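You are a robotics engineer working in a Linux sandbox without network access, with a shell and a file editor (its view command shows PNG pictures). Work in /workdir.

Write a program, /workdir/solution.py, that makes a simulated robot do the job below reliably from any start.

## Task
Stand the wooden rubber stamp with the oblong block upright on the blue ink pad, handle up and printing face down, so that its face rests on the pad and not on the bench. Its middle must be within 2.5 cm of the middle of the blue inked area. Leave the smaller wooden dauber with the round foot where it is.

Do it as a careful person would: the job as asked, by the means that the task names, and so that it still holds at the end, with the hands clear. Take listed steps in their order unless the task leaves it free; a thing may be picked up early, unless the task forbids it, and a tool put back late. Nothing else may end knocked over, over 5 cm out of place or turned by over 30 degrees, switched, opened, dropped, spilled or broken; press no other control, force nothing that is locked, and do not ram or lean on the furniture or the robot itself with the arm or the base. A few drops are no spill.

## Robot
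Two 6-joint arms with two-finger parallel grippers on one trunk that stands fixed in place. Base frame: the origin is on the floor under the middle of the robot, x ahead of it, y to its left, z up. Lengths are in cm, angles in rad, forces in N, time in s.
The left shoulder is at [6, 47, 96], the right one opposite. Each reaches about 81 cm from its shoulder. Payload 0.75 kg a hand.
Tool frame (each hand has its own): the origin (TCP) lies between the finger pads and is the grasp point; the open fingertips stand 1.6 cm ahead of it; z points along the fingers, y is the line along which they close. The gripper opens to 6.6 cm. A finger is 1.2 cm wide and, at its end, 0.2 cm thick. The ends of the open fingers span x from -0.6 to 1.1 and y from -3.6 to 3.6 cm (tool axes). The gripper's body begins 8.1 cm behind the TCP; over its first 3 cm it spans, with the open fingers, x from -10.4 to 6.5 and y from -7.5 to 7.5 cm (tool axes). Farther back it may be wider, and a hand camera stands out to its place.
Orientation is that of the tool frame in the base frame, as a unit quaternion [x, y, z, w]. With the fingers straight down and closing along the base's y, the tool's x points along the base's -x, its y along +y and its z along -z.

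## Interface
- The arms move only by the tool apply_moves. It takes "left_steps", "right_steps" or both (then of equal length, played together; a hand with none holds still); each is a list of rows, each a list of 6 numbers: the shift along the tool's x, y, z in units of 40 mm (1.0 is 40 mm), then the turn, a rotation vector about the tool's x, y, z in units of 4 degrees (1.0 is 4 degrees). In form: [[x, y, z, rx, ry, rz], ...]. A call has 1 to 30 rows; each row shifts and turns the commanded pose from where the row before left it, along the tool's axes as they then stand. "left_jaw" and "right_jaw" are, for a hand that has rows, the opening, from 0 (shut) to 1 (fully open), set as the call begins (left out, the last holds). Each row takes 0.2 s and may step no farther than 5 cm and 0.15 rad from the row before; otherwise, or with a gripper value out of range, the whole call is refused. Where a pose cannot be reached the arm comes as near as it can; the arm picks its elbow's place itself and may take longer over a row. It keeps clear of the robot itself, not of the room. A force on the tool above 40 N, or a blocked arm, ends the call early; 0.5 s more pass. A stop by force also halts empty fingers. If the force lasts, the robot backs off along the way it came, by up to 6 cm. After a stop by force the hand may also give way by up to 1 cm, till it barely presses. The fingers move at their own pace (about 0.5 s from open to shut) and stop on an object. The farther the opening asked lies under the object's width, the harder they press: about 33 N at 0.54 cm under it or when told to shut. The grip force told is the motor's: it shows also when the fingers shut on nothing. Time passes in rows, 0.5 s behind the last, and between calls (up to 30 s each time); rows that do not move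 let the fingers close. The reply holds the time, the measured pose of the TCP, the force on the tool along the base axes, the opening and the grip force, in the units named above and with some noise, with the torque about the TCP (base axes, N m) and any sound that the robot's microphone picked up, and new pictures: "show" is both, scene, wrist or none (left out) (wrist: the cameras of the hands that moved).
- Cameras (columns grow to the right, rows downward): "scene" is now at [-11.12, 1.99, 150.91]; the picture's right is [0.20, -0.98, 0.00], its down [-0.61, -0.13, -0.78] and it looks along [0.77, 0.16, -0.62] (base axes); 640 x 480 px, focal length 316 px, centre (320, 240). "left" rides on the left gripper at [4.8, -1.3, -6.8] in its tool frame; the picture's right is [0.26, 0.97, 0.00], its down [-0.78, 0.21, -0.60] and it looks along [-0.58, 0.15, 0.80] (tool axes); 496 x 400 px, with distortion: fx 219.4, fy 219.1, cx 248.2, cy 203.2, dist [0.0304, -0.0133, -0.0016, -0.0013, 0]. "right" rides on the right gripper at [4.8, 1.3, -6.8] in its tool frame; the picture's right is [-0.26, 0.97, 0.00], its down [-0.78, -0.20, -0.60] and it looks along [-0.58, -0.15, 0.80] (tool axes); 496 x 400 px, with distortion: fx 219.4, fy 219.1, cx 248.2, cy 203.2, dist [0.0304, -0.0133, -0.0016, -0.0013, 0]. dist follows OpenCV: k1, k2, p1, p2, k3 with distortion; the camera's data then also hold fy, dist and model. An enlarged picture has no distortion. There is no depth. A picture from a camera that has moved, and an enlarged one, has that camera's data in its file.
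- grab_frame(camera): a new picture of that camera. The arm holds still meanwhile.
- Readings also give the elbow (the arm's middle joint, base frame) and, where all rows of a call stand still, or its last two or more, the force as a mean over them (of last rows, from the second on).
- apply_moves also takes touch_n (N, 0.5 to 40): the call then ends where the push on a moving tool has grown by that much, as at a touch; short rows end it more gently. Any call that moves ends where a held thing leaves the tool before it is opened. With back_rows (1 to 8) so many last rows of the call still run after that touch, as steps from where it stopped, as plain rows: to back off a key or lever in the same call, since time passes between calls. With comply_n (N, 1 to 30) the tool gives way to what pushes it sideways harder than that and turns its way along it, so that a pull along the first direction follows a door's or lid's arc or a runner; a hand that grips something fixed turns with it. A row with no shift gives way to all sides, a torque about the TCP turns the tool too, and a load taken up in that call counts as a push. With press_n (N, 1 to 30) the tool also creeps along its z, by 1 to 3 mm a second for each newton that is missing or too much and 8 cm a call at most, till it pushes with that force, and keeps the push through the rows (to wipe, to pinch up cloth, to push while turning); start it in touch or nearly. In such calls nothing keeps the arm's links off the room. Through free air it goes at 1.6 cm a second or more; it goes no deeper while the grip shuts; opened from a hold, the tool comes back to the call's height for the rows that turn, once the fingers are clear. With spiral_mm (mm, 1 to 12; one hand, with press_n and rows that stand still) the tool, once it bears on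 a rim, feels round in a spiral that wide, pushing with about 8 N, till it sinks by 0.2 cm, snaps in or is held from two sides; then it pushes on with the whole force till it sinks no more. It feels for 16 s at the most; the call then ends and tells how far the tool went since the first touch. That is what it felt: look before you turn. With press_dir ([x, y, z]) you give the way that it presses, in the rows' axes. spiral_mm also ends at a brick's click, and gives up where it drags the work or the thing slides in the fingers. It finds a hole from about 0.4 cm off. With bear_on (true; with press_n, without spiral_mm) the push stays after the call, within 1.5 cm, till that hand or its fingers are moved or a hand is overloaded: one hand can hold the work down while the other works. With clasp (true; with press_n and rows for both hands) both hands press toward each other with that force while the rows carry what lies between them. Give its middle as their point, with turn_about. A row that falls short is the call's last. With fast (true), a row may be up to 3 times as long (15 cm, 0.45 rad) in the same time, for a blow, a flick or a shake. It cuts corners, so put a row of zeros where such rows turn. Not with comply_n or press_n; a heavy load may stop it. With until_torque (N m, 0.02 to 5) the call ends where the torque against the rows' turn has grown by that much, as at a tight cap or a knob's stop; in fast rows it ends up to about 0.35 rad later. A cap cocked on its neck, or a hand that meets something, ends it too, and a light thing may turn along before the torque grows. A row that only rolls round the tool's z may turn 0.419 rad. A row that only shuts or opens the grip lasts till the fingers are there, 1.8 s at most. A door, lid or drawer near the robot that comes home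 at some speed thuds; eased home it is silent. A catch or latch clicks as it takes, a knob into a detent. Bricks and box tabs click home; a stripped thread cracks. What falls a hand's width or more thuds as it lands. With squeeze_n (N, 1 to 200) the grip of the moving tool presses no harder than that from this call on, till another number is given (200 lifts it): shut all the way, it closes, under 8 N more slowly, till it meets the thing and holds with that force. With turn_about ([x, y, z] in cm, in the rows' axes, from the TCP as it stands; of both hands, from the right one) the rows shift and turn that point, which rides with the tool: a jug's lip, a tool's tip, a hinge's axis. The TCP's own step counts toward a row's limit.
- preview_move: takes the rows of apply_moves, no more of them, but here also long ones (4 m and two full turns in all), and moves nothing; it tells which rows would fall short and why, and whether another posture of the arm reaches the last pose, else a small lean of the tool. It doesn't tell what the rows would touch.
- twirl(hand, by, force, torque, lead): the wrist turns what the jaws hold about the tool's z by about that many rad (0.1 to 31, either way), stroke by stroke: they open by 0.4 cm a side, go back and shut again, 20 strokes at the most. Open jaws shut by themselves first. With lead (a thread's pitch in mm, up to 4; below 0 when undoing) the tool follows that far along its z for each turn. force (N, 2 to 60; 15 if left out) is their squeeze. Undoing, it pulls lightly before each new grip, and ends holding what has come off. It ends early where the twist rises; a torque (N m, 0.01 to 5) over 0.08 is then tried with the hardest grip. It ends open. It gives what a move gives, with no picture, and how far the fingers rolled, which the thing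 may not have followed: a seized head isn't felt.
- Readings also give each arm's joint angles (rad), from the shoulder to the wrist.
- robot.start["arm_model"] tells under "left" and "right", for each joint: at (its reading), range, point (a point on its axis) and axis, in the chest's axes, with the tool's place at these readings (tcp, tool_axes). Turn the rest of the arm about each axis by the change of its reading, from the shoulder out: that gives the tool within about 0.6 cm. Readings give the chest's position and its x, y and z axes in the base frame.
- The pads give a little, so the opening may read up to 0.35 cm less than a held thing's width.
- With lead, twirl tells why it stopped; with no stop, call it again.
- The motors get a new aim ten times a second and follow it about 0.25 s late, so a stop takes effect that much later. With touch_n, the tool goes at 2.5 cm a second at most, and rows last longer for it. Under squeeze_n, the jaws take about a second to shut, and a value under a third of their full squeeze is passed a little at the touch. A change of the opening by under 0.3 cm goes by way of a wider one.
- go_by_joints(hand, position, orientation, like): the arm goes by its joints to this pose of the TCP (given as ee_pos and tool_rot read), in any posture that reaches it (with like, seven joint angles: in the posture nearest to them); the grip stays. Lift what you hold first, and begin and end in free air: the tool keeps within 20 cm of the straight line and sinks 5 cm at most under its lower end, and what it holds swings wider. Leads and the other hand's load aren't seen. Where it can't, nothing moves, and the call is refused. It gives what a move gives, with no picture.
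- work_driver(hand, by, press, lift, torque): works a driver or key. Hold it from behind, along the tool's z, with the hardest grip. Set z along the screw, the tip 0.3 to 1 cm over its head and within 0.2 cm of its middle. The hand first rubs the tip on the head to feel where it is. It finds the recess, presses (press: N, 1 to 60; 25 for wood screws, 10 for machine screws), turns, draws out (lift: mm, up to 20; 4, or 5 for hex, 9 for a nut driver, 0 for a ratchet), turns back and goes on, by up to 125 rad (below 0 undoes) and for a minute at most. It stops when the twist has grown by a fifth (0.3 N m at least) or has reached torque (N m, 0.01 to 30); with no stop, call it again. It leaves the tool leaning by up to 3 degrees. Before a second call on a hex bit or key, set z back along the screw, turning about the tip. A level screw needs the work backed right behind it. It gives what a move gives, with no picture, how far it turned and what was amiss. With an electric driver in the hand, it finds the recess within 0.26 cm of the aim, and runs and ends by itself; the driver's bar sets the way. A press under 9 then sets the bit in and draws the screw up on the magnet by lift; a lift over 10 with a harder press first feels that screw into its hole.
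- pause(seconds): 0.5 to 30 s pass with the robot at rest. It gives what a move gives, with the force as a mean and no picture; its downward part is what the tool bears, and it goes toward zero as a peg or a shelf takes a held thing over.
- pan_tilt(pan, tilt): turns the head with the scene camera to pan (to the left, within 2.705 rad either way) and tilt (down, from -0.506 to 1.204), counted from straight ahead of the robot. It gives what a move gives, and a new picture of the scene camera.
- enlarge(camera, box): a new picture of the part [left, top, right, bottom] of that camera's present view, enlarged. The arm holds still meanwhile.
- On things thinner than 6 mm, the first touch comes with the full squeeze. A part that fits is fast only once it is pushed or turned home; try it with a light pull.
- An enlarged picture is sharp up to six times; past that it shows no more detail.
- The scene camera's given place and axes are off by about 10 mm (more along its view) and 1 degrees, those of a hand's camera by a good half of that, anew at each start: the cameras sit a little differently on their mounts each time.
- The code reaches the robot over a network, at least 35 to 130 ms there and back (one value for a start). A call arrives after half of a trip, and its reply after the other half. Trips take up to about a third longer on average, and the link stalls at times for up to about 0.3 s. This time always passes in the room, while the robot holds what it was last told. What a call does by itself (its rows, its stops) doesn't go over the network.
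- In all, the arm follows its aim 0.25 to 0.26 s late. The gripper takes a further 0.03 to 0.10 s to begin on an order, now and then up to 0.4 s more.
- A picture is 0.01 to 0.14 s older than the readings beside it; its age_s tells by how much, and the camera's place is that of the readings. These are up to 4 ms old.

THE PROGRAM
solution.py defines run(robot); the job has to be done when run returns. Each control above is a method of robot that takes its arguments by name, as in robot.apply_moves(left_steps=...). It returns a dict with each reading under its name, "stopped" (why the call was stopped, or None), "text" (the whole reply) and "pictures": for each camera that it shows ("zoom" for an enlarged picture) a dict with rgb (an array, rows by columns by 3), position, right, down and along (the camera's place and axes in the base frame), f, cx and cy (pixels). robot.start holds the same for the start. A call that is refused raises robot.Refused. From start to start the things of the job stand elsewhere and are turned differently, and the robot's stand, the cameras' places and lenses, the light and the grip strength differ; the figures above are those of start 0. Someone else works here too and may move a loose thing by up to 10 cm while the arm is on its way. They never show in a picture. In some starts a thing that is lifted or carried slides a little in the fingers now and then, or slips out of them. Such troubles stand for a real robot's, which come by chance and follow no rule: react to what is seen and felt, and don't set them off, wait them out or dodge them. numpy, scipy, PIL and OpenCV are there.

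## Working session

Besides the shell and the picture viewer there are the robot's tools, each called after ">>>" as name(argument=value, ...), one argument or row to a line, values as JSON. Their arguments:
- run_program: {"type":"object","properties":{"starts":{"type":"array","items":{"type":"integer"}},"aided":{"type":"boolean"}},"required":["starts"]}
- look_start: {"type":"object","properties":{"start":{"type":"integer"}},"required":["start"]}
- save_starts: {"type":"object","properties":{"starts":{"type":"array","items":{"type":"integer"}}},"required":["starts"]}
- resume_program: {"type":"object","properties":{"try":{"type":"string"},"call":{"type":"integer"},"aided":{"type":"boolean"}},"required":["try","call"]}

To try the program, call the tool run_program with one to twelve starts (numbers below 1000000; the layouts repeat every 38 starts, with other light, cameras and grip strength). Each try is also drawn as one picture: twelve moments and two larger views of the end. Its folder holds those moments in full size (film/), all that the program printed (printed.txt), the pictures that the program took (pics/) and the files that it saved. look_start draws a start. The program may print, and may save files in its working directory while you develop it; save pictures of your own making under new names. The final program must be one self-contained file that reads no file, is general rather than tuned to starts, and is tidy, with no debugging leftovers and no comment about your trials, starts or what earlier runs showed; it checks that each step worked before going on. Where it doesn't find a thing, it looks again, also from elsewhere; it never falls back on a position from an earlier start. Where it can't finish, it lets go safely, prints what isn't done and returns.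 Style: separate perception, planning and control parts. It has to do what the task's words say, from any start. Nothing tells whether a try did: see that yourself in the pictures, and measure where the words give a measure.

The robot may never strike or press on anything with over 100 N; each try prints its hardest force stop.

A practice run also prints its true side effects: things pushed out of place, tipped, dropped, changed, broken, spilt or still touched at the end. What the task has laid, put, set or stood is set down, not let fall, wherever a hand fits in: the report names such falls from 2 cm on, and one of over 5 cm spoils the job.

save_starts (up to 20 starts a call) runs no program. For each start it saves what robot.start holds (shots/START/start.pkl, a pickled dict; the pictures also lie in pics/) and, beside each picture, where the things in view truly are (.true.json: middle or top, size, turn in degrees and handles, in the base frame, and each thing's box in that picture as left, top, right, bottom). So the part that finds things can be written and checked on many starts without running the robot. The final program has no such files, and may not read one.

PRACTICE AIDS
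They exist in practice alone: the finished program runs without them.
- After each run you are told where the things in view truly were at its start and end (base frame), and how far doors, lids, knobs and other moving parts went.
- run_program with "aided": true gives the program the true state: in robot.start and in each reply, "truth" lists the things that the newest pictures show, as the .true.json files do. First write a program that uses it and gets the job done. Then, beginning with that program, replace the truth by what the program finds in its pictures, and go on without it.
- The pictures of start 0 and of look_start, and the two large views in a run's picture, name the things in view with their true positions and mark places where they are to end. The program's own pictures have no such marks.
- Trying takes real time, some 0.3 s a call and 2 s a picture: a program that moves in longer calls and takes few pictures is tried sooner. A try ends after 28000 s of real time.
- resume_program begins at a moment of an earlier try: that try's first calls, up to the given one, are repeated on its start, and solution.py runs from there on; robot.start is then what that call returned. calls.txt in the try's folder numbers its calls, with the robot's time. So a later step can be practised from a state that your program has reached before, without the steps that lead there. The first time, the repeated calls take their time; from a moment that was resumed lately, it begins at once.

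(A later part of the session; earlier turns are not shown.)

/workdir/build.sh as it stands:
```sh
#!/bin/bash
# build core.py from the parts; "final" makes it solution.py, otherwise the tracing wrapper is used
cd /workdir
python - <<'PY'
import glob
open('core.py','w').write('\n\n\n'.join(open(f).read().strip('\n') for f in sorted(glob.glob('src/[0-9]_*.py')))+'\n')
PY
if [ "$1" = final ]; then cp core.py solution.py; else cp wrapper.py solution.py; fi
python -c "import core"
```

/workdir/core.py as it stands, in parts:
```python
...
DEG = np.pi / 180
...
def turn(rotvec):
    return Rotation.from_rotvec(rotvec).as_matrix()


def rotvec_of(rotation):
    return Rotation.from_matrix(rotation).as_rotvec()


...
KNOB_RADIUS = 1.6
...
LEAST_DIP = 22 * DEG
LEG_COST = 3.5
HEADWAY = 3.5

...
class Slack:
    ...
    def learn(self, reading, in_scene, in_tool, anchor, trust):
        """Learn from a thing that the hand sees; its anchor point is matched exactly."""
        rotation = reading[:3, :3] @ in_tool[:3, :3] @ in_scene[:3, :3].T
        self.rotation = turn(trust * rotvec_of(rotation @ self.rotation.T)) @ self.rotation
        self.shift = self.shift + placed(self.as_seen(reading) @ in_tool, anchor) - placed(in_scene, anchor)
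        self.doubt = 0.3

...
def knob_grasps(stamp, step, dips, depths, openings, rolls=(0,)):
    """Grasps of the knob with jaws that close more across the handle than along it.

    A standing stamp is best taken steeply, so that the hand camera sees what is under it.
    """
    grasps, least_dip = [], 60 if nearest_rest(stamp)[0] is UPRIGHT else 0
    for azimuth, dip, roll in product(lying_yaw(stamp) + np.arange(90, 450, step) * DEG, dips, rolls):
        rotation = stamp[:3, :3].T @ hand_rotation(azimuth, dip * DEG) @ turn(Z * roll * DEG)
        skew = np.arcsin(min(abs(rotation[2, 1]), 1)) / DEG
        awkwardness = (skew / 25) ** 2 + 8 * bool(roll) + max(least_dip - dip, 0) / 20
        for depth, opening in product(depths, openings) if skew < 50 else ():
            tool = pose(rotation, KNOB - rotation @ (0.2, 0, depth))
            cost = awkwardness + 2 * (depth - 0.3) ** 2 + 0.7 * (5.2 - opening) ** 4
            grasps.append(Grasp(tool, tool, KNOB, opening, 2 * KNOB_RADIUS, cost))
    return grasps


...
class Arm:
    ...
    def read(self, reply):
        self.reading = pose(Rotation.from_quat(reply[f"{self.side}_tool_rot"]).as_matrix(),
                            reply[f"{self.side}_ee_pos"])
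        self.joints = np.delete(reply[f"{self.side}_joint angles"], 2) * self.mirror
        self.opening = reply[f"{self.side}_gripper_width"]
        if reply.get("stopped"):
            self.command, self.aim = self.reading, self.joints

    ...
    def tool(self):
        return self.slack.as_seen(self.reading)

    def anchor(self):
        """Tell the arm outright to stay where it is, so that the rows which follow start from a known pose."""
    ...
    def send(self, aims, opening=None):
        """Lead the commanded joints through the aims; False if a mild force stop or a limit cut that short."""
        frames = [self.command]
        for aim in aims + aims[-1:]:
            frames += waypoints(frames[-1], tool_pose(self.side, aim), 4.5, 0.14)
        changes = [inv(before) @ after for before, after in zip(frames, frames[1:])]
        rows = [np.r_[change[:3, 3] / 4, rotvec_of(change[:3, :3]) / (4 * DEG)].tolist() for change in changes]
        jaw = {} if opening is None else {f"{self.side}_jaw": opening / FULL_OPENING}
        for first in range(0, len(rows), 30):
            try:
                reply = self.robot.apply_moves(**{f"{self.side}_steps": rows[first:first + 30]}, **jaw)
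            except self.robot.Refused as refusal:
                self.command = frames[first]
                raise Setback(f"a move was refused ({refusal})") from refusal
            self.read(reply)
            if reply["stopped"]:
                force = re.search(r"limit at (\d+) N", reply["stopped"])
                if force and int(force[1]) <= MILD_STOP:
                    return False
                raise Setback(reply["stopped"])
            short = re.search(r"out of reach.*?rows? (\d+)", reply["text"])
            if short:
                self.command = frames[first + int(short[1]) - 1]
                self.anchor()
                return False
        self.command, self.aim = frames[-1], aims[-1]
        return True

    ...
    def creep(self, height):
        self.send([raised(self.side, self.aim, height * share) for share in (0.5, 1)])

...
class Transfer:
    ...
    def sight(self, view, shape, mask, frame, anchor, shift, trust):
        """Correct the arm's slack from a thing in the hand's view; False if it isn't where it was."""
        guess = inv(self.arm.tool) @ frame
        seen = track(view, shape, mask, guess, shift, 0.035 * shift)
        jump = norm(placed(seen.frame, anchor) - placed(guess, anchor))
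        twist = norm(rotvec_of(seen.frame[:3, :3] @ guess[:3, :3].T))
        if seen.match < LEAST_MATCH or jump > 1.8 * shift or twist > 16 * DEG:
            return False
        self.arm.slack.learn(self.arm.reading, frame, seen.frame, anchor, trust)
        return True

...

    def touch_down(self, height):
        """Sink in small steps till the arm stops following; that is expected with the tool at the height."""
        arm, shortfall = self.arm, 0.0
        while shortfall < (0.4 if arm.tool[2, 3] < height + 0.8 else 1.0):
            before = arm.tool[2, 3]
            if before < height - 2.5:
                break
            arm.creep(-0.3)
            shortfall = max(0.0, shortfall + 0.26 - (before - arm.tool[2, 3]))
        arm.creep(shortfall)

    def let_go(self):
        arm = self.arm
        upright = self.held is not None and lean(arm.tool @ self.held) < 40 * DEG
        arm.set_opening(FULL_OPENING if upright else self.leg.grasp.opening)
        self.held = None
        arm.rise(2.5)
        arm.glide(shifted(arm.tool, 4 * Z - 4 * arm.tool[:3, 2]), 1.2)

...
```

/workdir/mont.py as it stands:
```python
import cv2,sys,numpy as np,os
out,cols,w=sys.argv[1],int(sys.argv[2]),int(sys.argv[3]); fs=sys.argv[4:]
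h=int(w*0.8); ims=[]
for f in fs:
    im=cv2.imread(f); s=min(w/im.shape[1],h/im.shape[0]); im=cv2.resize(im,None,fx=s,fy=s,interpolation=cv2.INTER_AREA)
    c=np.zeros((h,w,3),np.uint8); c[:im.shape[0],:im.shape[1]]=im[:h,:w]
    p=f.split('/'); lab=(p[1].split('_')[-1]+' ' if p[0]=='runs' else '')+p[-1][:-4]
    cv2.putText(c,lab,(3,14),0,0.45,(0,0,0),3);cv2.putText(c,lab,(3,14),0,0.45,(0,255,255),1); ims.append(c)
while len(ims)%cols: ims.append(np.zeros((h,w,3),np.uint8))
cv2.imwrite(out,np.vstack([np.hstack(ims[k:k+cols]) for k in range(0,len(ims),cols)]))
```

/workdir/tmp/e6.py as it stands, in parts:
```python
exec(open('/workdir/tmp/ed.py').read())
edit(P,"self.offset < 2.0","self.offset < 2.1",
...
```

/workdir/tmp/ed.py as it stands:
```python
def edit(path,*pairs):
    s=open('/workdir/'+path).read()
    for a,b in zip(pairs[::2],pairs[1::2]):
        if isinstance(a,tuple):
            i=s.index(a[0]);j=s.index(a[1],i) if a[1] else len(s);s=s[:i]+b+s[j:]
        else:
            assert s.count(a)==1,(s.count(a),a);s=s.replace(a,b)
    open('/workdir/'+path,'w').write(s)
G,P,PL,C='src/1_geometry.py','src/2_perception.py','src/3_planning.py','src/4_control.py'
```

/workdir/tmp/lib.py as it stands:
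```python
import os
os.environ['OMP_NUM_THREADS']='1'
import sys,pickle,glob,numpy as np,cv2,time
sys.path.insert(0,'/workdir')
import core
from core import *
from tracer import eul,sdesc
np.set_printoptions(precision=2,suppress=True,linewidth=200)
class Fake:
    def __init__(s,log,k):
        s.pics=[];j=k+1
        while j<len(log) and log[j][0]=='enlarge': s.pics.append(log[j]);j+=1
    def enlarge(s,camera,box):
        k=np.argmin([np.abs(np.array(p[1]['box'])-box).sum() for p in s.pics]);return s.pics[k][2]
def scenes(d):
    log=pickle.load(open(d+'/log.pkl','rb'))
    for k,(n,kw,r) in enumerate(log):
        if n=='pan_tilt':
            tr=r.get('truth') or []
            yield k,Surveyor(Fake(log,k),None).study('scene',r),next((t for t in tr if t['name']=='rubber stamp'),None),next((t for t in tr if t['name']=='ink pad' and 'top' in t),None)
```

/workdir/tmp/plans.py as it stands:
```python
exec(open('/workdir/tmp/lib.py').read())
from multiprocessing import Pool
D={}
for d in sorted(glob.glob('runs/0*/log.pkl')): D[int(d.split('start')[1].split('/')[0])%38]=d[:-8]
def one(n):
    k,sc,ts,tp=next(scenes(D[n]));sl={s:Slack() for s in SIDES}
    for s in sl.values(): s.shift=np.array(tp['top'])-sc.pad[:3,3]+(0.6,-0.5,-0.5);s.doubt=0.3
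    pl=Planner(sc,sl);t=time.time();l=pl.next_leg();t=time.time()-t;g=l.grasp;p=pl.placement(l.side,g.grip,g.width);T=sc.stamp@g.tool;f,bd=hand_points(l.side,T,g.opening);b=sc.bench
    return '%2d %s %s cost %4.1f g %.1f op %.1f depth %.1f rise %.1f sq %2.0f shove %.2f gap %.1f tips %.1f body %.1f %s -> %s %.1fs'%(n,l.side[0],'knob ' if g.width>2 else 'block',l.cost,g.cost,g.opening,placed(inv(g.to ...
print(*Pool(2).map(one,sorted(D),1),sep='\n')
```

```bash
cd /workdir && grep -E 'slack|-- take|placement|pad match|held#' runs/021_start128/trace.txt | cut -c1-150 | head -34; cat > tmp/sl.py <<'E'
import glob,re,sys,numpy as np
V=lambda s:np.array([float(x) for x in s.split()])
A={'-- take':[],'-- set_down':[]}
for f in sorted(glob.glob('runs/01[1-7]*/trace.txt')+glob.glob('runs/02*/trace.txt')):
    t=open(f).read()
    for k in A:
        for m in re.finditer(k,t): A[k].append((round(float(np.linalg.norm(V(re.findall(r'slack \[.*?\] \[(.*?)\]',t[:m.start()])[-1]))),1),f[5:-10]))
for k in A: a=sorted(A[k]);print(k,np.percentile([x[0] for x in a],[5,50,90,95]),a[-6:])
E
python tmp/sl.py
```

```text
  pad match 0.979 [55.4  -4.44 86.19] yaw -14
    slack [4.35 1.84 0.4 ] [-2.4   3.46 -3.86]
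    slack [1.99 1.69 0.59] [-2.22  2.24 -0.66]
    slack [1.67 0.93 1.18] [1.03 6.17 3.31]
    slack [1.94 0.33 1.13] [2.45 8.74 5.27]
    slack [2.02 0.18 1.05] [3.21 9.96 6.4 ]
    slack [1.67 0.7  0.84] [ 3.47 10.37  6.72]
    slack [1.59 0.7  0.96] [ 3.69 10.67  6.97]
    slack [1.44 0.9  0.83] [ 3.69 10.67  6.97]
  -- take
    held#37 match 0.952 pinch [0.04 0.11 0.8 ] twist [-13.04  -1.61 -14.99]
    placement relay cost 6.0 [57.39 19.21 86.96] az-15 dip36 roll-10; stamp mid [60.   18.   86.42] yaw 60 tilt 90 roll 0
    held#39 match 0.961 pinch [0.04 0.12 0.77] twist [ 0.01  0.02 -0.  ]
    placement relay cost 6.1 [57.41 19.19 86.94] az-15 dip36 roll-10; stamp mid [60.   18.   86.42] yaw 60 tilt 89 roll -0
    held#41 match 0.952 pinch [0.03 0.14 0.85] twist [ 0.08 -0.09 -0.02]
    placement relay cost 5.8 [57.34 19.19 86.99] az-15 dip36 roll-10; stamp mid [60.   18.   86.42] yaw 60 tilt 89 roll 0
    held#43 match 0.959 pinch [0.05 0.14 0.81] twist [-0.02 -0.04 -0.04]
    placement relay cost 5.9 [57.38 19.18 86.98] az-15 dip36 roll-10; stamp mid [60.   18.   86.42] yaw 60 tilt 89 roll -0
  pad match 0.985 [56.23 -2.6  86.02] yaw -0
  pad match 0.985 [56.22 -2.6  86.03] yaw -0
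  pad match 0.986 [56.23 -2.6  86.02] yaw -1
    slack [ 1.2   1.53 -0.4 ] [-2.17 -0.27  6.32]
    slack [0.97 2.21 0.4 ] [-1.16 -0.27  6.79]
    slack [1.14 1.98 0.43] [-0.53 -0.35  7.14]
    slack [0.97 2.15 0.42] [-1.36  0.42  7.14]
    slack [1.1  2.24 0.46] [-1.14  0.27  7.21]
    slack [0.99 2.55 0.63] [-1.14  0.27  7.21]
    slack [1.01 2.55 0.65] [-1.14  0.27  7.21]
  -- take
    held#105 match 0.931 pinch [-0.18 -0.04  0.5 ] twist [ 9.48 -3.17 -6.14]
    placement PAD cost 0.2 [55.96 -2.43 92.65] az-59 dip44 roll-141; stamp mid [56.23 -2.6  89.92] yaw -166 tilt 0 roll 0
    held#108 match 0.921 pinch [-0.13 -0.06  0.52] twist [-0.02  0.07 -0.03]
    track#108 pad match 0.980 at [ 2.    9.34 10.48] jump [ 0.34  0.36 -0.5 ] twist [-0.52  3.68 -0.15]
    slack [0.65 2.87 0.68] [-3.4   0.39  5.93]
-- take [1.865 4.2   7.3   8.705] [(11.3, '016_start46'), (11.4, '017_start59'), (13.3, '016_start46'), (13.3, '021_start128'), (13.8, '016_start46'), (16.8, '017_start67')]
-- set_down [1.74 4.   7.64 9.3 ] [(9.9, '014_start52'), (9.9, '016_start46'), (11.3, '016_start46'), (11.4, '017_start59'), (13.3, '016_start46'), (13.3, '021_start128')]
```

```bash
cd /workdir && sed -n '/-- hover/,/-- carry/p' runs/021_start128/trace.txt | grep -E 'track|TRUE' | head -14 | cut -c1-140; d=runs/021_start128; python mont.py tmp/m.png 3 496 $(ls $d/ov_0[1-3]*.jpg | sed -n '2,5p;9,10p')
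```

```text
    track#19 stamp match 0.885 at [-0.77  3.82 11.8 ] jump [-0.84  3.51  0.86] twist [ 7.06 -0.05 -1.09]
    track#22 stamp match 0.911 at [ 2.29 -1.87  3.96] jump [ 0.61 -1.76 -1.06] twist [-6.33 -1.41 -2.26]
      TRUE stamp [56.5, -5.5, 87.4] 2.0 74 84.8
    track#24 stamp match 0.972 at [-0.27 -0.28  3.84] jump [-0.39 -0.54 -0.01] twist [-5.04  9.65 -6.94]
    track#26 stamp match 0.963 at [ 1.45 -0.19  5.47] jump [-0.11 -0.13  0.47] twist [-1.83  5.37 -4.22]
    track#28 stamp match 0.967 at [1.9  0.04 5.11] jump [ 0.08 -0.02  0.14] twist [-1.24  2.66 -2.16]
    track#30 stamp match 0.973 at [ 1.44 -0.02  1.82] jump [ 0.57  0.05 -0.37] twist [-0.71  2.01 -1.45]
    track#32 stamp match 0.976 at [ 0.63 -0.01  1.95] jump [-0.06 -0.06 -0.12] twist [-0.65  1.58 -1.08]
    track#34 stamp match 0.974 at [0.39 0.1  0.6 ] jump [ 0.26  0.01 -0.12] twist [-0.45  1.47 -0.82]
      TRUE stamp [57.3, -5.6, 87.5] 23.0 73 84.8
      TRUE pad [57.4, -0.2, 86.4] 1.0
      TRUE stamp [57.6, -5.9, 91.0] 23.0 76 88.4
    track#65 stamp match 0.944 at [-1.22  0.   11.87] jump [-1.52  0.25  0.8 ] twist [  1.45 -16.03   0.73]
    track#77 stamp match 0.943 at [-0.58  0.33 13.02] jump [-1.7   0.28  1.  ] twist [  1.43 -15.93   1.01]
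```

View /workdir/tmp/m.png

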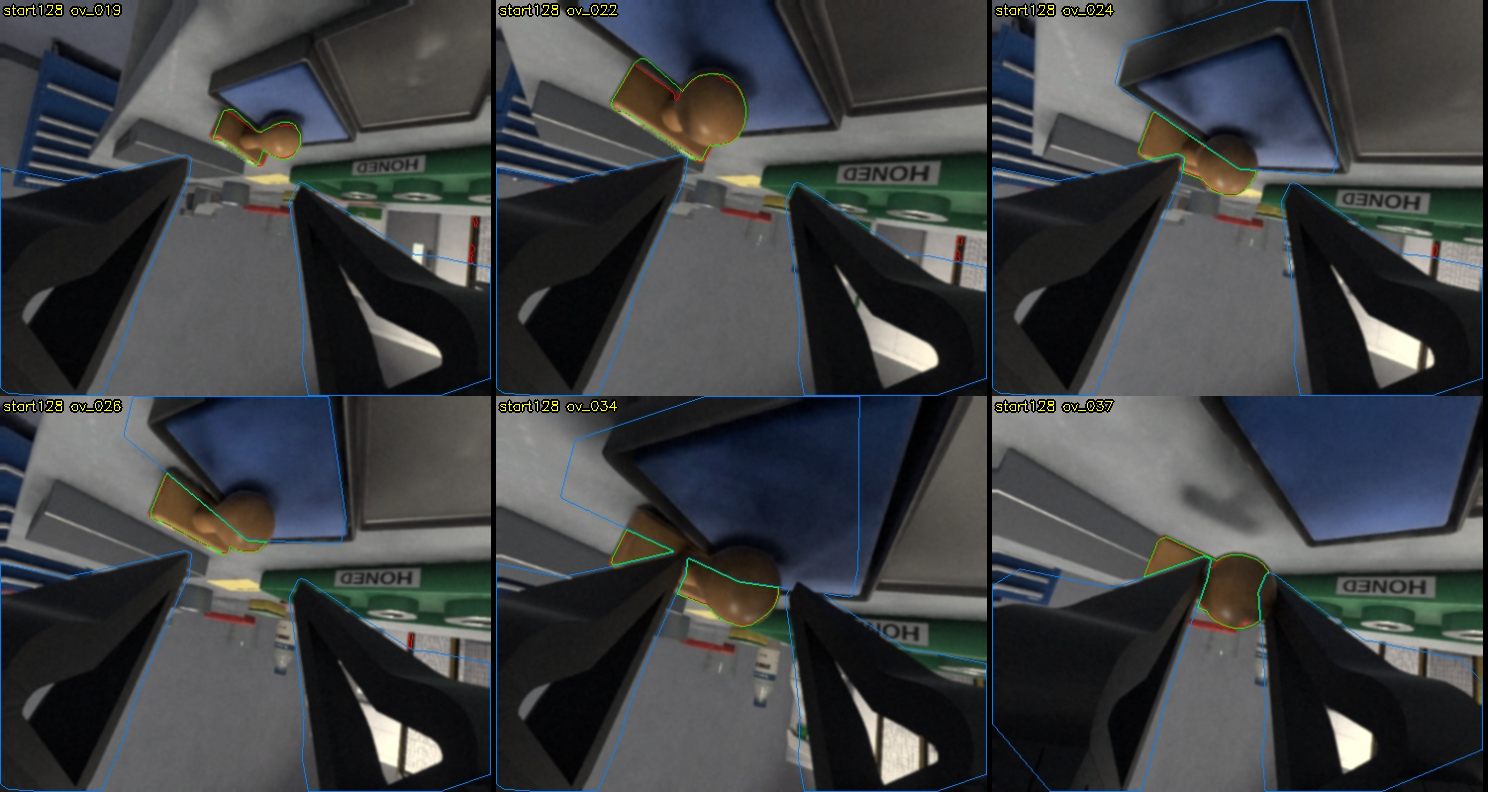

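```bash
cd /workdir && python - <<'E'
exec(open('/workdir/tmp/ed.py').read())
edit(PL,
'''        self.rotation = turn(trust * rotvec_of(rotation @ self.rotation.T)) @ self.rotation
''','''        rotvec = rotvec_of(turn(trust * rotvec_of(rotation @ self.rotation.T)) @ self.rotation)
        self.rotation = turn(rotvec * MOST_SLACK / max(norm(rotvec), MOST_SLACK))
''',
'LEG_COST = 3.5\n','MOST_SLACK = 9 * DEG\nLEG_COST = 3.5\n',
'''    A standing stamp is best taken steeply, so that the hand camera sees what is under it.
''','''    A standing stamp is best taken steeply, so that the hand camera sees what is under it.
    Jaws that close askew turn the stamp, and the knob then rolls toward the fingertips.
''',
'''        for depth, opening in product(depths, openings) if skew < 50 else ():''',
'''        rolling = KNOB_RADIUS * max(skew - 22, 0) * DEG
        for depth, opening in product(depths, openings) if skew < 50 else ():''',
'2 * (depth - 0.3) ** 2','2 * (depth + rolling - 0.3) ** 2')
edit(C,
'twist > 16 * DEG:','twist > (16 + 6 * len(self.failures)) * DEG:',
'''            if reply["stopped"]:
                force =''','''            if reply["stopped"]:
                self.anchor()
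                force =''',
('    def touch_down','    def let_go'),
'''    def touch_down(self, height):
        """Sink in small steps till the stamp bears, which is expected with the tool at the height.

        A free hand hangs below its command. One that is borne stops following, and the command passes it.
        """
        arm, shortfall = self.arm, 0.0
        for _ in range(30):
            before, sag = arm.tool[2, 3], arm.command[2, 3] - arm.reading[2, 3]
            if (shortfall > 0.45 and sag < -0.2) or before < height - 2.5:
                break
            arm.creep(-max(0.3, 0.6 * (sag - 0.6)))
            shortfall = np.clip(shortfall + 0.26 - (before - arm.tool[2, 3]), 0, 0.5)
        arm.creep(0.8)

''')
E
./build.sh; python tmp/plans.py | awk '$5>3.9 || $2=="r"' | cut -c1-140
```

```text
 1 r knob  cost  2.9 g 1.7 op 5.2 depth 0.8 rise -0.0 sq  0 shove 0.00 gap 0.9 tips 0.5 body 2.8  az-3 dip38 roll-0 -> PAD 0.9s
 4 r block cost  4.8 g 0.2 op 4.2 depth 0.4 rise 0.2 sq  0 shove 0.00 gap 0.7 tips 0.5 body 3.6  az-0 dip50 roll-0 -> relay 0.7s
 7 l block cost  4.5 g 0.2 op 4.2 depth 0.4 rise 0.2 sq  0 shove 0.00 gap 0.7 tips 0.5 body 3.6  az-38 dip50 roll-0 -> relay 0.7s
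 8 r block cost  5.8 g 0.2 op 4.2 depth 0.4 rise 0.2 sq  0 shove 0.00 gap 0.7 tips 0.5 body 3.0  az-1 dip46 roll0 -> relay 0.7s
10 r block cost  5.1 g 0.3 op 4.2 depth 0.4 rise 0.2 sq  5 shove 0.00 gap 0.8 tips 0.5 body 2.4  az5 dip42 roll0 -> relay 0.7s
11 r block cost  6.1 g 0.3 op 4.2 depth 0.4 rise 0.2 sq  5 shove 0.00 gap 0.8 tips 0.5 body 2.4  az4 dip42 roll0 -> relay 0.7s
12 r block cost  6.1 g 0.2 op 4.2 depth 0.4 rise 0.2 sq  0 shove 0.00 gap 0.7 tips 0.5 body 3.6  az-2 dip50 roll-0 -> relay 0.9s
13 r block cost  5.4 g 0.7 op 4.2 depth 0.4 rise 0.6 sq  5 shove 0.00 gap 0.7 tips 0.9 body 2.6  az9 dip39 roll5 -> relay 0.6s
14 l knob  cost  5.0 g 1.7 op 5.2 depth 0.5 rise -0.0 sq  0 shove 0.00 gap 0.8 tips 0.5 body 3.7  az-61 dip42 roll0 -> PAD 0.8s
16 r knob  cost  6.2 g 0.7 op 5.2 depth 0.8 rise -0.0 sq  0 shove 0.00 gap 0.8 tips 0.7 body 1.0  az76 dip50 roll-0 -> relay 0.7s
17 r block cost  4.7 g 0.2 op 4.2 depth 0.4 rise 0.2 sq  0 shove 0.00 gap 0.7 tips 0.5 body 2.5  az1 dip46 roll-0 -> relay 0.8s
18 r block cost  7.8 g 1.5 op 4.2 depth 0.4 rise 1.0 sq 15 shove 0.00 gap 0.6 tips 1.4 body 1.9  az16 dip35 roll-0 -> relay 0.6s
19 r block cost  7.5 g 1.2 op 4.2 depth 0.4 rise 1.0 sq 10 shove 0.00 gap 0.3 tips 1.1 body 2.6  az-5 dip37 roll3 -> relay 0.6s
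21 r block cost  8.6 g 0.4 op 4.2 depth 0.4 rise 0.2 sq 10 shove 0.01 gap 0.6 tips 1.0 body 2.6  az8 dip46 roll1 -> relay 0.6s
27 l knob  cost  7.0 g 4.7 op 5.2 depth 1.1 rise -0.0 sq  0 shove 0.00 gap 0.7 tips 0.5 body 1.2  az-59 dip35 roll-0 -> PAD 0.6s
28 r block cost  6.0 g 0.6 op 4.2 depth 0.4 rise 0.6 sq  0 shove 0.00 gap 0.5 tips 0.7 body 2.1  az9 dip37 roll4 -> relay 0.9s
29 r block cost  4.9 g 0.2 op 4.2 depth 0.4 rise 0.2 sq  0 shove 0.00 gap 0.7 tips 0.5 body 3.0  az-1 dip46 roll-0 -> relay 0.9s
31 l knob  cost  6.2 g 2.6 op 5.2 depth 0.5 rise -0.0 sq  0 shove 0.00 gap 0.6 tips 0.6 body 1.2  az-56 dip35 roll-0 -> PAD 0.9s
32 l knob  cost  6.3 g 3.4 op 5.2 depth 0.8 rise -0.0 sq  0 shove 0.00 gap 0.7 tips 0.7 body 1.1  az-70 dip42 roll0 -> PAD 0.7s
37 r block cost  7.7 g 0.4 op 4.2 depth 0.4 rise 0.2 sq 10 shove 0.00 gap 0.7 tips 0.5 body 2.0  az10 dip42 roll-0 -> relay 0.7s
```

>>> run_program(
  starts=[130,132,146,145,128,35],
  aided=true,
)

```text
start 130: the program ran to its end; ended at 167 s after 116 calls; force stops 0; side effects: none; picture: runs/022_start130/film.png
truly, at the start (base frame, cm): rubber stamp middle [58.0, -13.2, 86.8], turned -4.0 degrees; ink pad top [52.1, -3.9, 86.4], turned -129.0 degrees; ink pad middle [54.9, -6.2, 85.8], turned -129.0 degrees; surface plate middle [58.4, -26.0, 86.5], turned -90.0 degrees
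truly, at the end (base frame, cm): rubber stamp middle [51.6, -3.9, 90.3], turned -109.0 degrees; ink pad top [51.7, -3.8, 86.4], turned -129.0 degrees; surface plate middle [58.4, -26.0, 86.5], turned -90.0 degrees
truly, parts that move: vice jaw slides from 0 (shut) to 80 (open) mm: -0 at the start, -0 to -0 on the way, -0 at the end; vice screw bar turns from 0 (shut) to 200 (open) degrees: -0 at the start, -0 to -0 on the way, -0 at the end
Done: the stamp stands on the pad, 0.2 cm from the middle of the ink.

start 132: the program ran to its end; ended at 120 s after 74 calls; force stops 0; side effects: none; picture: runs/022_start132/film.png
truly, at the start (base frame, cm): rubber stamp middle [69.1, -0.9, 86.6], turned 0.0 degrees; ink pad top [66.8, 16.9, 86.4], turned -147.0 degrees
truly, at the end (base frame, cm): rubber stamp middle [66.9, 17.6, 90.3], turned -125.0 degrees; ink pad top [66.8, 16.9, 86.4], turned -147.0 degrees
Starting over: the stamp is not where it was.
Done: the stamp stands on the pad, 1.0 cm from the middle of the ink.

start 146: the program ran to its end; ended at 217 s after 148 calls; force stops 0; side effects: none; picture: runs/022_start146/film.png
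truly, at the start (base frame, cm): rubber stamp middle [59.1, -2.1, 86.6], turned -15.0 degrees; ink pad top [56.4, 6.3, 86.4], turned 8.0 degrees; ink pad middle [55.9, 9.8, 85.8], turned 8.0 degrees; surface plate middle [59.9, -16.0, 86.5], turned -90.0 degrees
truly, at the end (base frame, cm): rubber stamp middle [55.9, 5.8, 90.3], turned -155.0 degrees; ink pad top [56.4, 6.3, 86.4], turned 8.0 degrees
truly, parts that move: demagnetizer switch turns from 0 (shut) to 60 (open) degrees: 0 at the start, 0 to 0 on the way, 0 at the end
Starting over: the stamp is not where it was.
Starting over: the stamp slipped out of the fingers.
Done: the stamp stands on the pad, 0.4 cm from the middle of the ink.

start 145: the program ran to its end; ended at 411 s after 310 calls; force stops 0; side effects: none; picture: runs/022_start145/film.png
truly, at the start (base frame, cm): rubber stamp middle [62.0, -3.7, 86.6], turned 0.0 degrees; ink pad top [68.7, 14.1, 86.4], turned 156.0 degrees
truly, at the end (base frame, cm): rubber stamp middle [80.8, 22.5, 87.2], turned -134.0 degrees; ink pad top [68.7, 14.1, 86.4], turned 156.0 degrees; surface plate middle [63.0, -23.8, 86.5], turned -90.0 degrees
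truly, parts that move: press ram slides from 0 (shut) to 45 (open) mm: -0 at the start, -0 to -0 on the way, -0 at the end; demagnetizer switch turns from 0 (shut) to 60 (open) degrees: 0 at the start, 0 to 0 on the way, 0 at the end
Starting over: stopped in row 20 (left hand): the held thing left the tool; the commanded pose is now the measured one.
Starting over: the stamp is not where it was.
Starting over: the hand does not get to the stamp.
Starting over: the stamp is not where it was.
Starting over: the stamp is not where it was.
Starting over: the stamp is not where it was.
Starting over: the stamp is not where it was.
Starting over: the stamp is not where it was.
Starting over: the stamp is not where it was.
Starting over: the stamp is not where it was.
Starting over: the stamp is not where it was.
Starting over: the stamp is not where it was.
Not done: the stamp could not be stood on the middle of the ink pad.

start 128: the program ran to its end; ended at 159 s after 102 calls; force stops 2, the hardest at 40 N; side effects: none; picture: runs/022_start128/film.png
truly, at the start (base frame, cm): rubber stamp middle [56.6, -4.5, 87.6], turned -1.0 degrees; ink pad top [56.8, -2.0, 86.4], turned -12.0 degrees; surface plate middle [57.6, -26.0, 86.5], turned -90.0 degrees; ink pad middle [57.6, 1.5, 85.8], turned -12.0 degrees
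truly, at the end (base frame, cm): rubber stamp middle [56.9, -0.4, 90.3], turned -163.0 degrees; ink pad top [57.7, 0.2, 86.4], turned 3.0 degrees; surface plate middle [57.6, -26.0, 86.5], turned -90.0 degrees
Done: the stamp stands on the pad, 0.6 cm from the middle of the ink.

start 35: the program ran to its end; ended at 91 s after 61 calls; force stops 0; side effects: none; picture: runs/022_start35/film.png
truly, at the start (base frame, cm): rubber stamp middle [57.9, -6.0, 86.6], turned 0.0 degrees; ink pad top [60.6, 18.1, 86.4], turned -155.0 degrees; ink pad middle [62.1, 14.8, 85.8], turned -155.0 degrees; surface plate middle [58.9, -26.0, 86.5], turned -90.0 degrees
truly, at the end (base frame, cm): rubber stamp middle [60.8, 18.2, 90.3], turned -145.0 degrees; ink pad top [60.6, 18.1, 86.4], turned -155.0 degrees; surface plate middle [58.9, -26.0, 86.5], turned -90.0 degrees
Done: the stamp stands on the pad, 0.6 cm from the middle of the ink.
```

```bash
cd /workdir; sed -n '/-- take/,$p' runs/022_start145/trace.txt | grep -E 'TRUE|held|STAMP|LEG|track|PRINT|left the' | uniq | cut -c1-165 | head -42;  sed -n '/-- take/,/slipped/p' runs/022_start146/trace.txt | grep -vE 'err|slack' | head -14 | cut -c1-150; d=runs/022_start145; python mont.py tmp/m.png 3 496 $(ls $d/ov_0[3-9]*.jpg | sed -n '1,6p')
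```

```text
      TRUE stamp [62.7, -4.0, 86.6] 12.0 90 84.9
      TRUE stamp [62.8, -4.1, 87.6] 13.0 91 85.9
      TRUE stamp [63.0, -4.3, 89.7] 13.0 92 87.9
    held#30 match 0.962 pinch [0.02 0.08 0.65] twist [-5.38  0.78 -6.55]
      TRUE stamp [62.1, 15.5, 96.9] -34.0 77 92.8
    held#32 match 0.946 pinch [-0.19  0.07  1.59] twist [ -7.44  96.7  -16.19]
    track#32 pad match 0.962 at [-0.05 -1.92 14.44] jump [-0.76  0.15 -0.25] twist [0.47 0.71 0.64]
      TRUE stamp [67.7, 13.6, 91.7] 27.0 2 87.7
    held#34 match 0.941 pinch [-0.25  0.09  1.45] twist [-0.12  0.05  0.05]
      TRUE stamp [68.0, 13.5, 91.5] 27.0 1 87.5
      TRUE stamp [68.3, 13.4, 91.7] 27.0 2 87.7
      TRUE stamp [68.3, 13.5, 91.1] 27.0 1 87.1
      TRUE stamp [68.2, 13.5, 90.9] 27.0 1 87.0
      TRUE stamp [68.2, 13.5, 90.8] 27.0 1 86.9
      TRUE stamp [68.2, 13.4, 90.4] 27.0 2 86.5
      TRUE stamp [68.2, 13.4, 90.4] 27.0 2 86.4
      TRUE stamp [68.2, 13.3, 90.4] 27.0 2 86.4
  STAMP match 0.925 mid [68.73 12.8  88.79] yaw 27 tilt 0 roll 0
  LEG left knob cost 1.6 (grasp 1.4) open 5.2 [68.59 12.84 91.42] az-16 dip32 roll-0 -> PAD [68.6  13.53 91.43] az-52 dip32 roll-0 [0.3s]
    track#57 stamp match 0.867 at [ 0.79 -0.11 11.6 ] jump [0.15 0.35 0.47] twist [-2.13  4.88 -2.87]
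  LEG left knob cost 2.0 (grasp 1.9) open 5.2 [68.54 12.86 91.39] az-16 dip23 roll-0 -> PAD [68.57 13.57 91.4 ] az-52 dip23 roll0 [0.2s]
    track#60 stamp match 0.928 at [2.47 1.17 3.72] jump [ 0.58  0.63 -0.35] twist [ 1.7  -1.84 -2.45]
    track#62 stamp match 0.918 at [ 0.15 -0.17  3.33] jump [ 0.06 -0.16 -0.22] twist [0.34 0.9  1.09]
    track#64 stamp match 0.930 at [ 1.82 -0.    4.14] jump [-0.04  0.06  0.13] twist [ 0.28 -1.09 -0.89]
    track#66 stamp match 0.967 at [1.04 0.23 1.5 ] jump [ 0.11  0.1  -0.1 ] twist [ 2.05 -0.6   0.43]
    track#68 stamp match 0.954 at [0.23 0.11 0.21] jump [ 0.05  0.01 -0.08] twist [0.89 0.02 0.73]
      TRUE stamp [68.4, 13.2, 93.8] 27.0 3 89.7
    held#71 match 0.936 pinch [0.29 0.04 0.15] twist [-0.07 -0.07  0.18]
      #72 t111.4 l rows30 p[68.23, 17.79, 97.46] F[-6  3  0] w0.00/26 ['stopped in row 20 (left hand): the held thing left the tool; the commanded pose is now the me
      TRUE stamp [78.6, 24.0, 87.2] -124.0 108 83.1
PRINT Starting over: stopped in row 20 (left hand): the held thing left the tool; the commanded pose is now the measured one.
  STAMP match 0.672 mid [78.84 23.31 85.77] yaw -39 tilt 109 roll -71
  LEG left knob cost 35.4 (grasp 18.3) open 3.8 [79.4  25.18 85.75] az-19 dip32 roll30 -> relay [64.81 31.54 85.76] az35 dip32 roll30 [0.3s]
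    track#84 stamp match 0.607 at [-0.23  0.46 12.31] jump [-1.04  0.73  0.53] twist [-2.9   2.59  2.7 ]
PRINT Starting over: the stamp is not where it was.
  STAMP match 0.674 mid [78.82 23.3  85.79] yaw -39 tilt 109 roll -71
  LEG left knob cost 36.7 (grasp 18.3) open 3.8 [79.38 25.17 85.77] az-19 dip32 roll30 -> relay [64.81 31.54 85.77] az35 dip32 roll30 [0.3s]
    track#96 stamp match 0.623 at [-0.81  0.53 12.01] jump [-1.03  0.69  0.43] twist [-2.94  1.92  2.83]
  LEG none
      TRUE stamp [78.8, 23.8, 87.3] -134.0 110 83.0
    track#99 stamp match 0.640 at [ 2.31 -0.75  5.39] jump [ 0.69 -0.21  0.22] twist [ 0.99 -0.02 -0.96]
      TRUE stamp [78.7, 23.8, 87.2] -122.0 108 83.1
  -- take
      #44 t67.1 r rows4 p[63.51, -2.37, 87.63] F[-16 -15   5] w1.60/23 
      TRUE stamp [65.2, 1.6, 86.6] 14.0 90 84.9
      #45 t68.9 r rows6 p[63.81, -2.35, 89.73] F[10 12 -7] w1.60/23 
      TRUE stamp [65.6, 1.7, 88.8] 14.0 88 87.0
      #46 t70.2 r rows4 p[63.83, -2.31, 90.73] F[-1 -1 -9] w1.60/23 
      TRUE stamp [65.6, 1.7, 89.8] 14.0 88 87.9
  -- carry
      TRUE stamp [65.6, 1.7, 89.8] 14.0 88 88.0
    held#47 match 0.934 pinch [ 0.03 -0.18  0.9 ] twist [-3.98 -1.59 -3.46]
    placement relay cost 6.3 [ 66.87 -40.18  86.62] az55 dip37 roll1; stamp mid [ 66.   -36.    85.48] yaw 60 tilt 90 roll 0
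      #48 t72.4 r rows7 p[65.2, -5.18, 94.29] F[22 20 -5] w1.60/24 
      TRUE stamp [67.0, -1.2, 93.3] 14.0 89 91.5
    held#49 match 0.933 pinch [ 0.03 -0.18  0.92] twist [ 0.04  0.04 -0.13]
```

View /workdir/tmp/m.png

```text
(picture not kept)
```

```bash
cd /workdir && d=runs/022_start145; python mont.py tmp/m.png 3 496 $d/ov_082.jpg $d/ov_084.jpg $d/ov_099.jpg $(ls runs/021_start145/ov_04*.jpg | head -1) $(ls runs/017_start97/ov_07*.jpg | head -1) runs/021_start146/ov_095.jpg; python - <<'E'
import cv2
im=cv2.imread('/workdir/runs/022_start145/ov_082.jpg');print(im.shape)
E
```

```text
(480, 640, 3)
```

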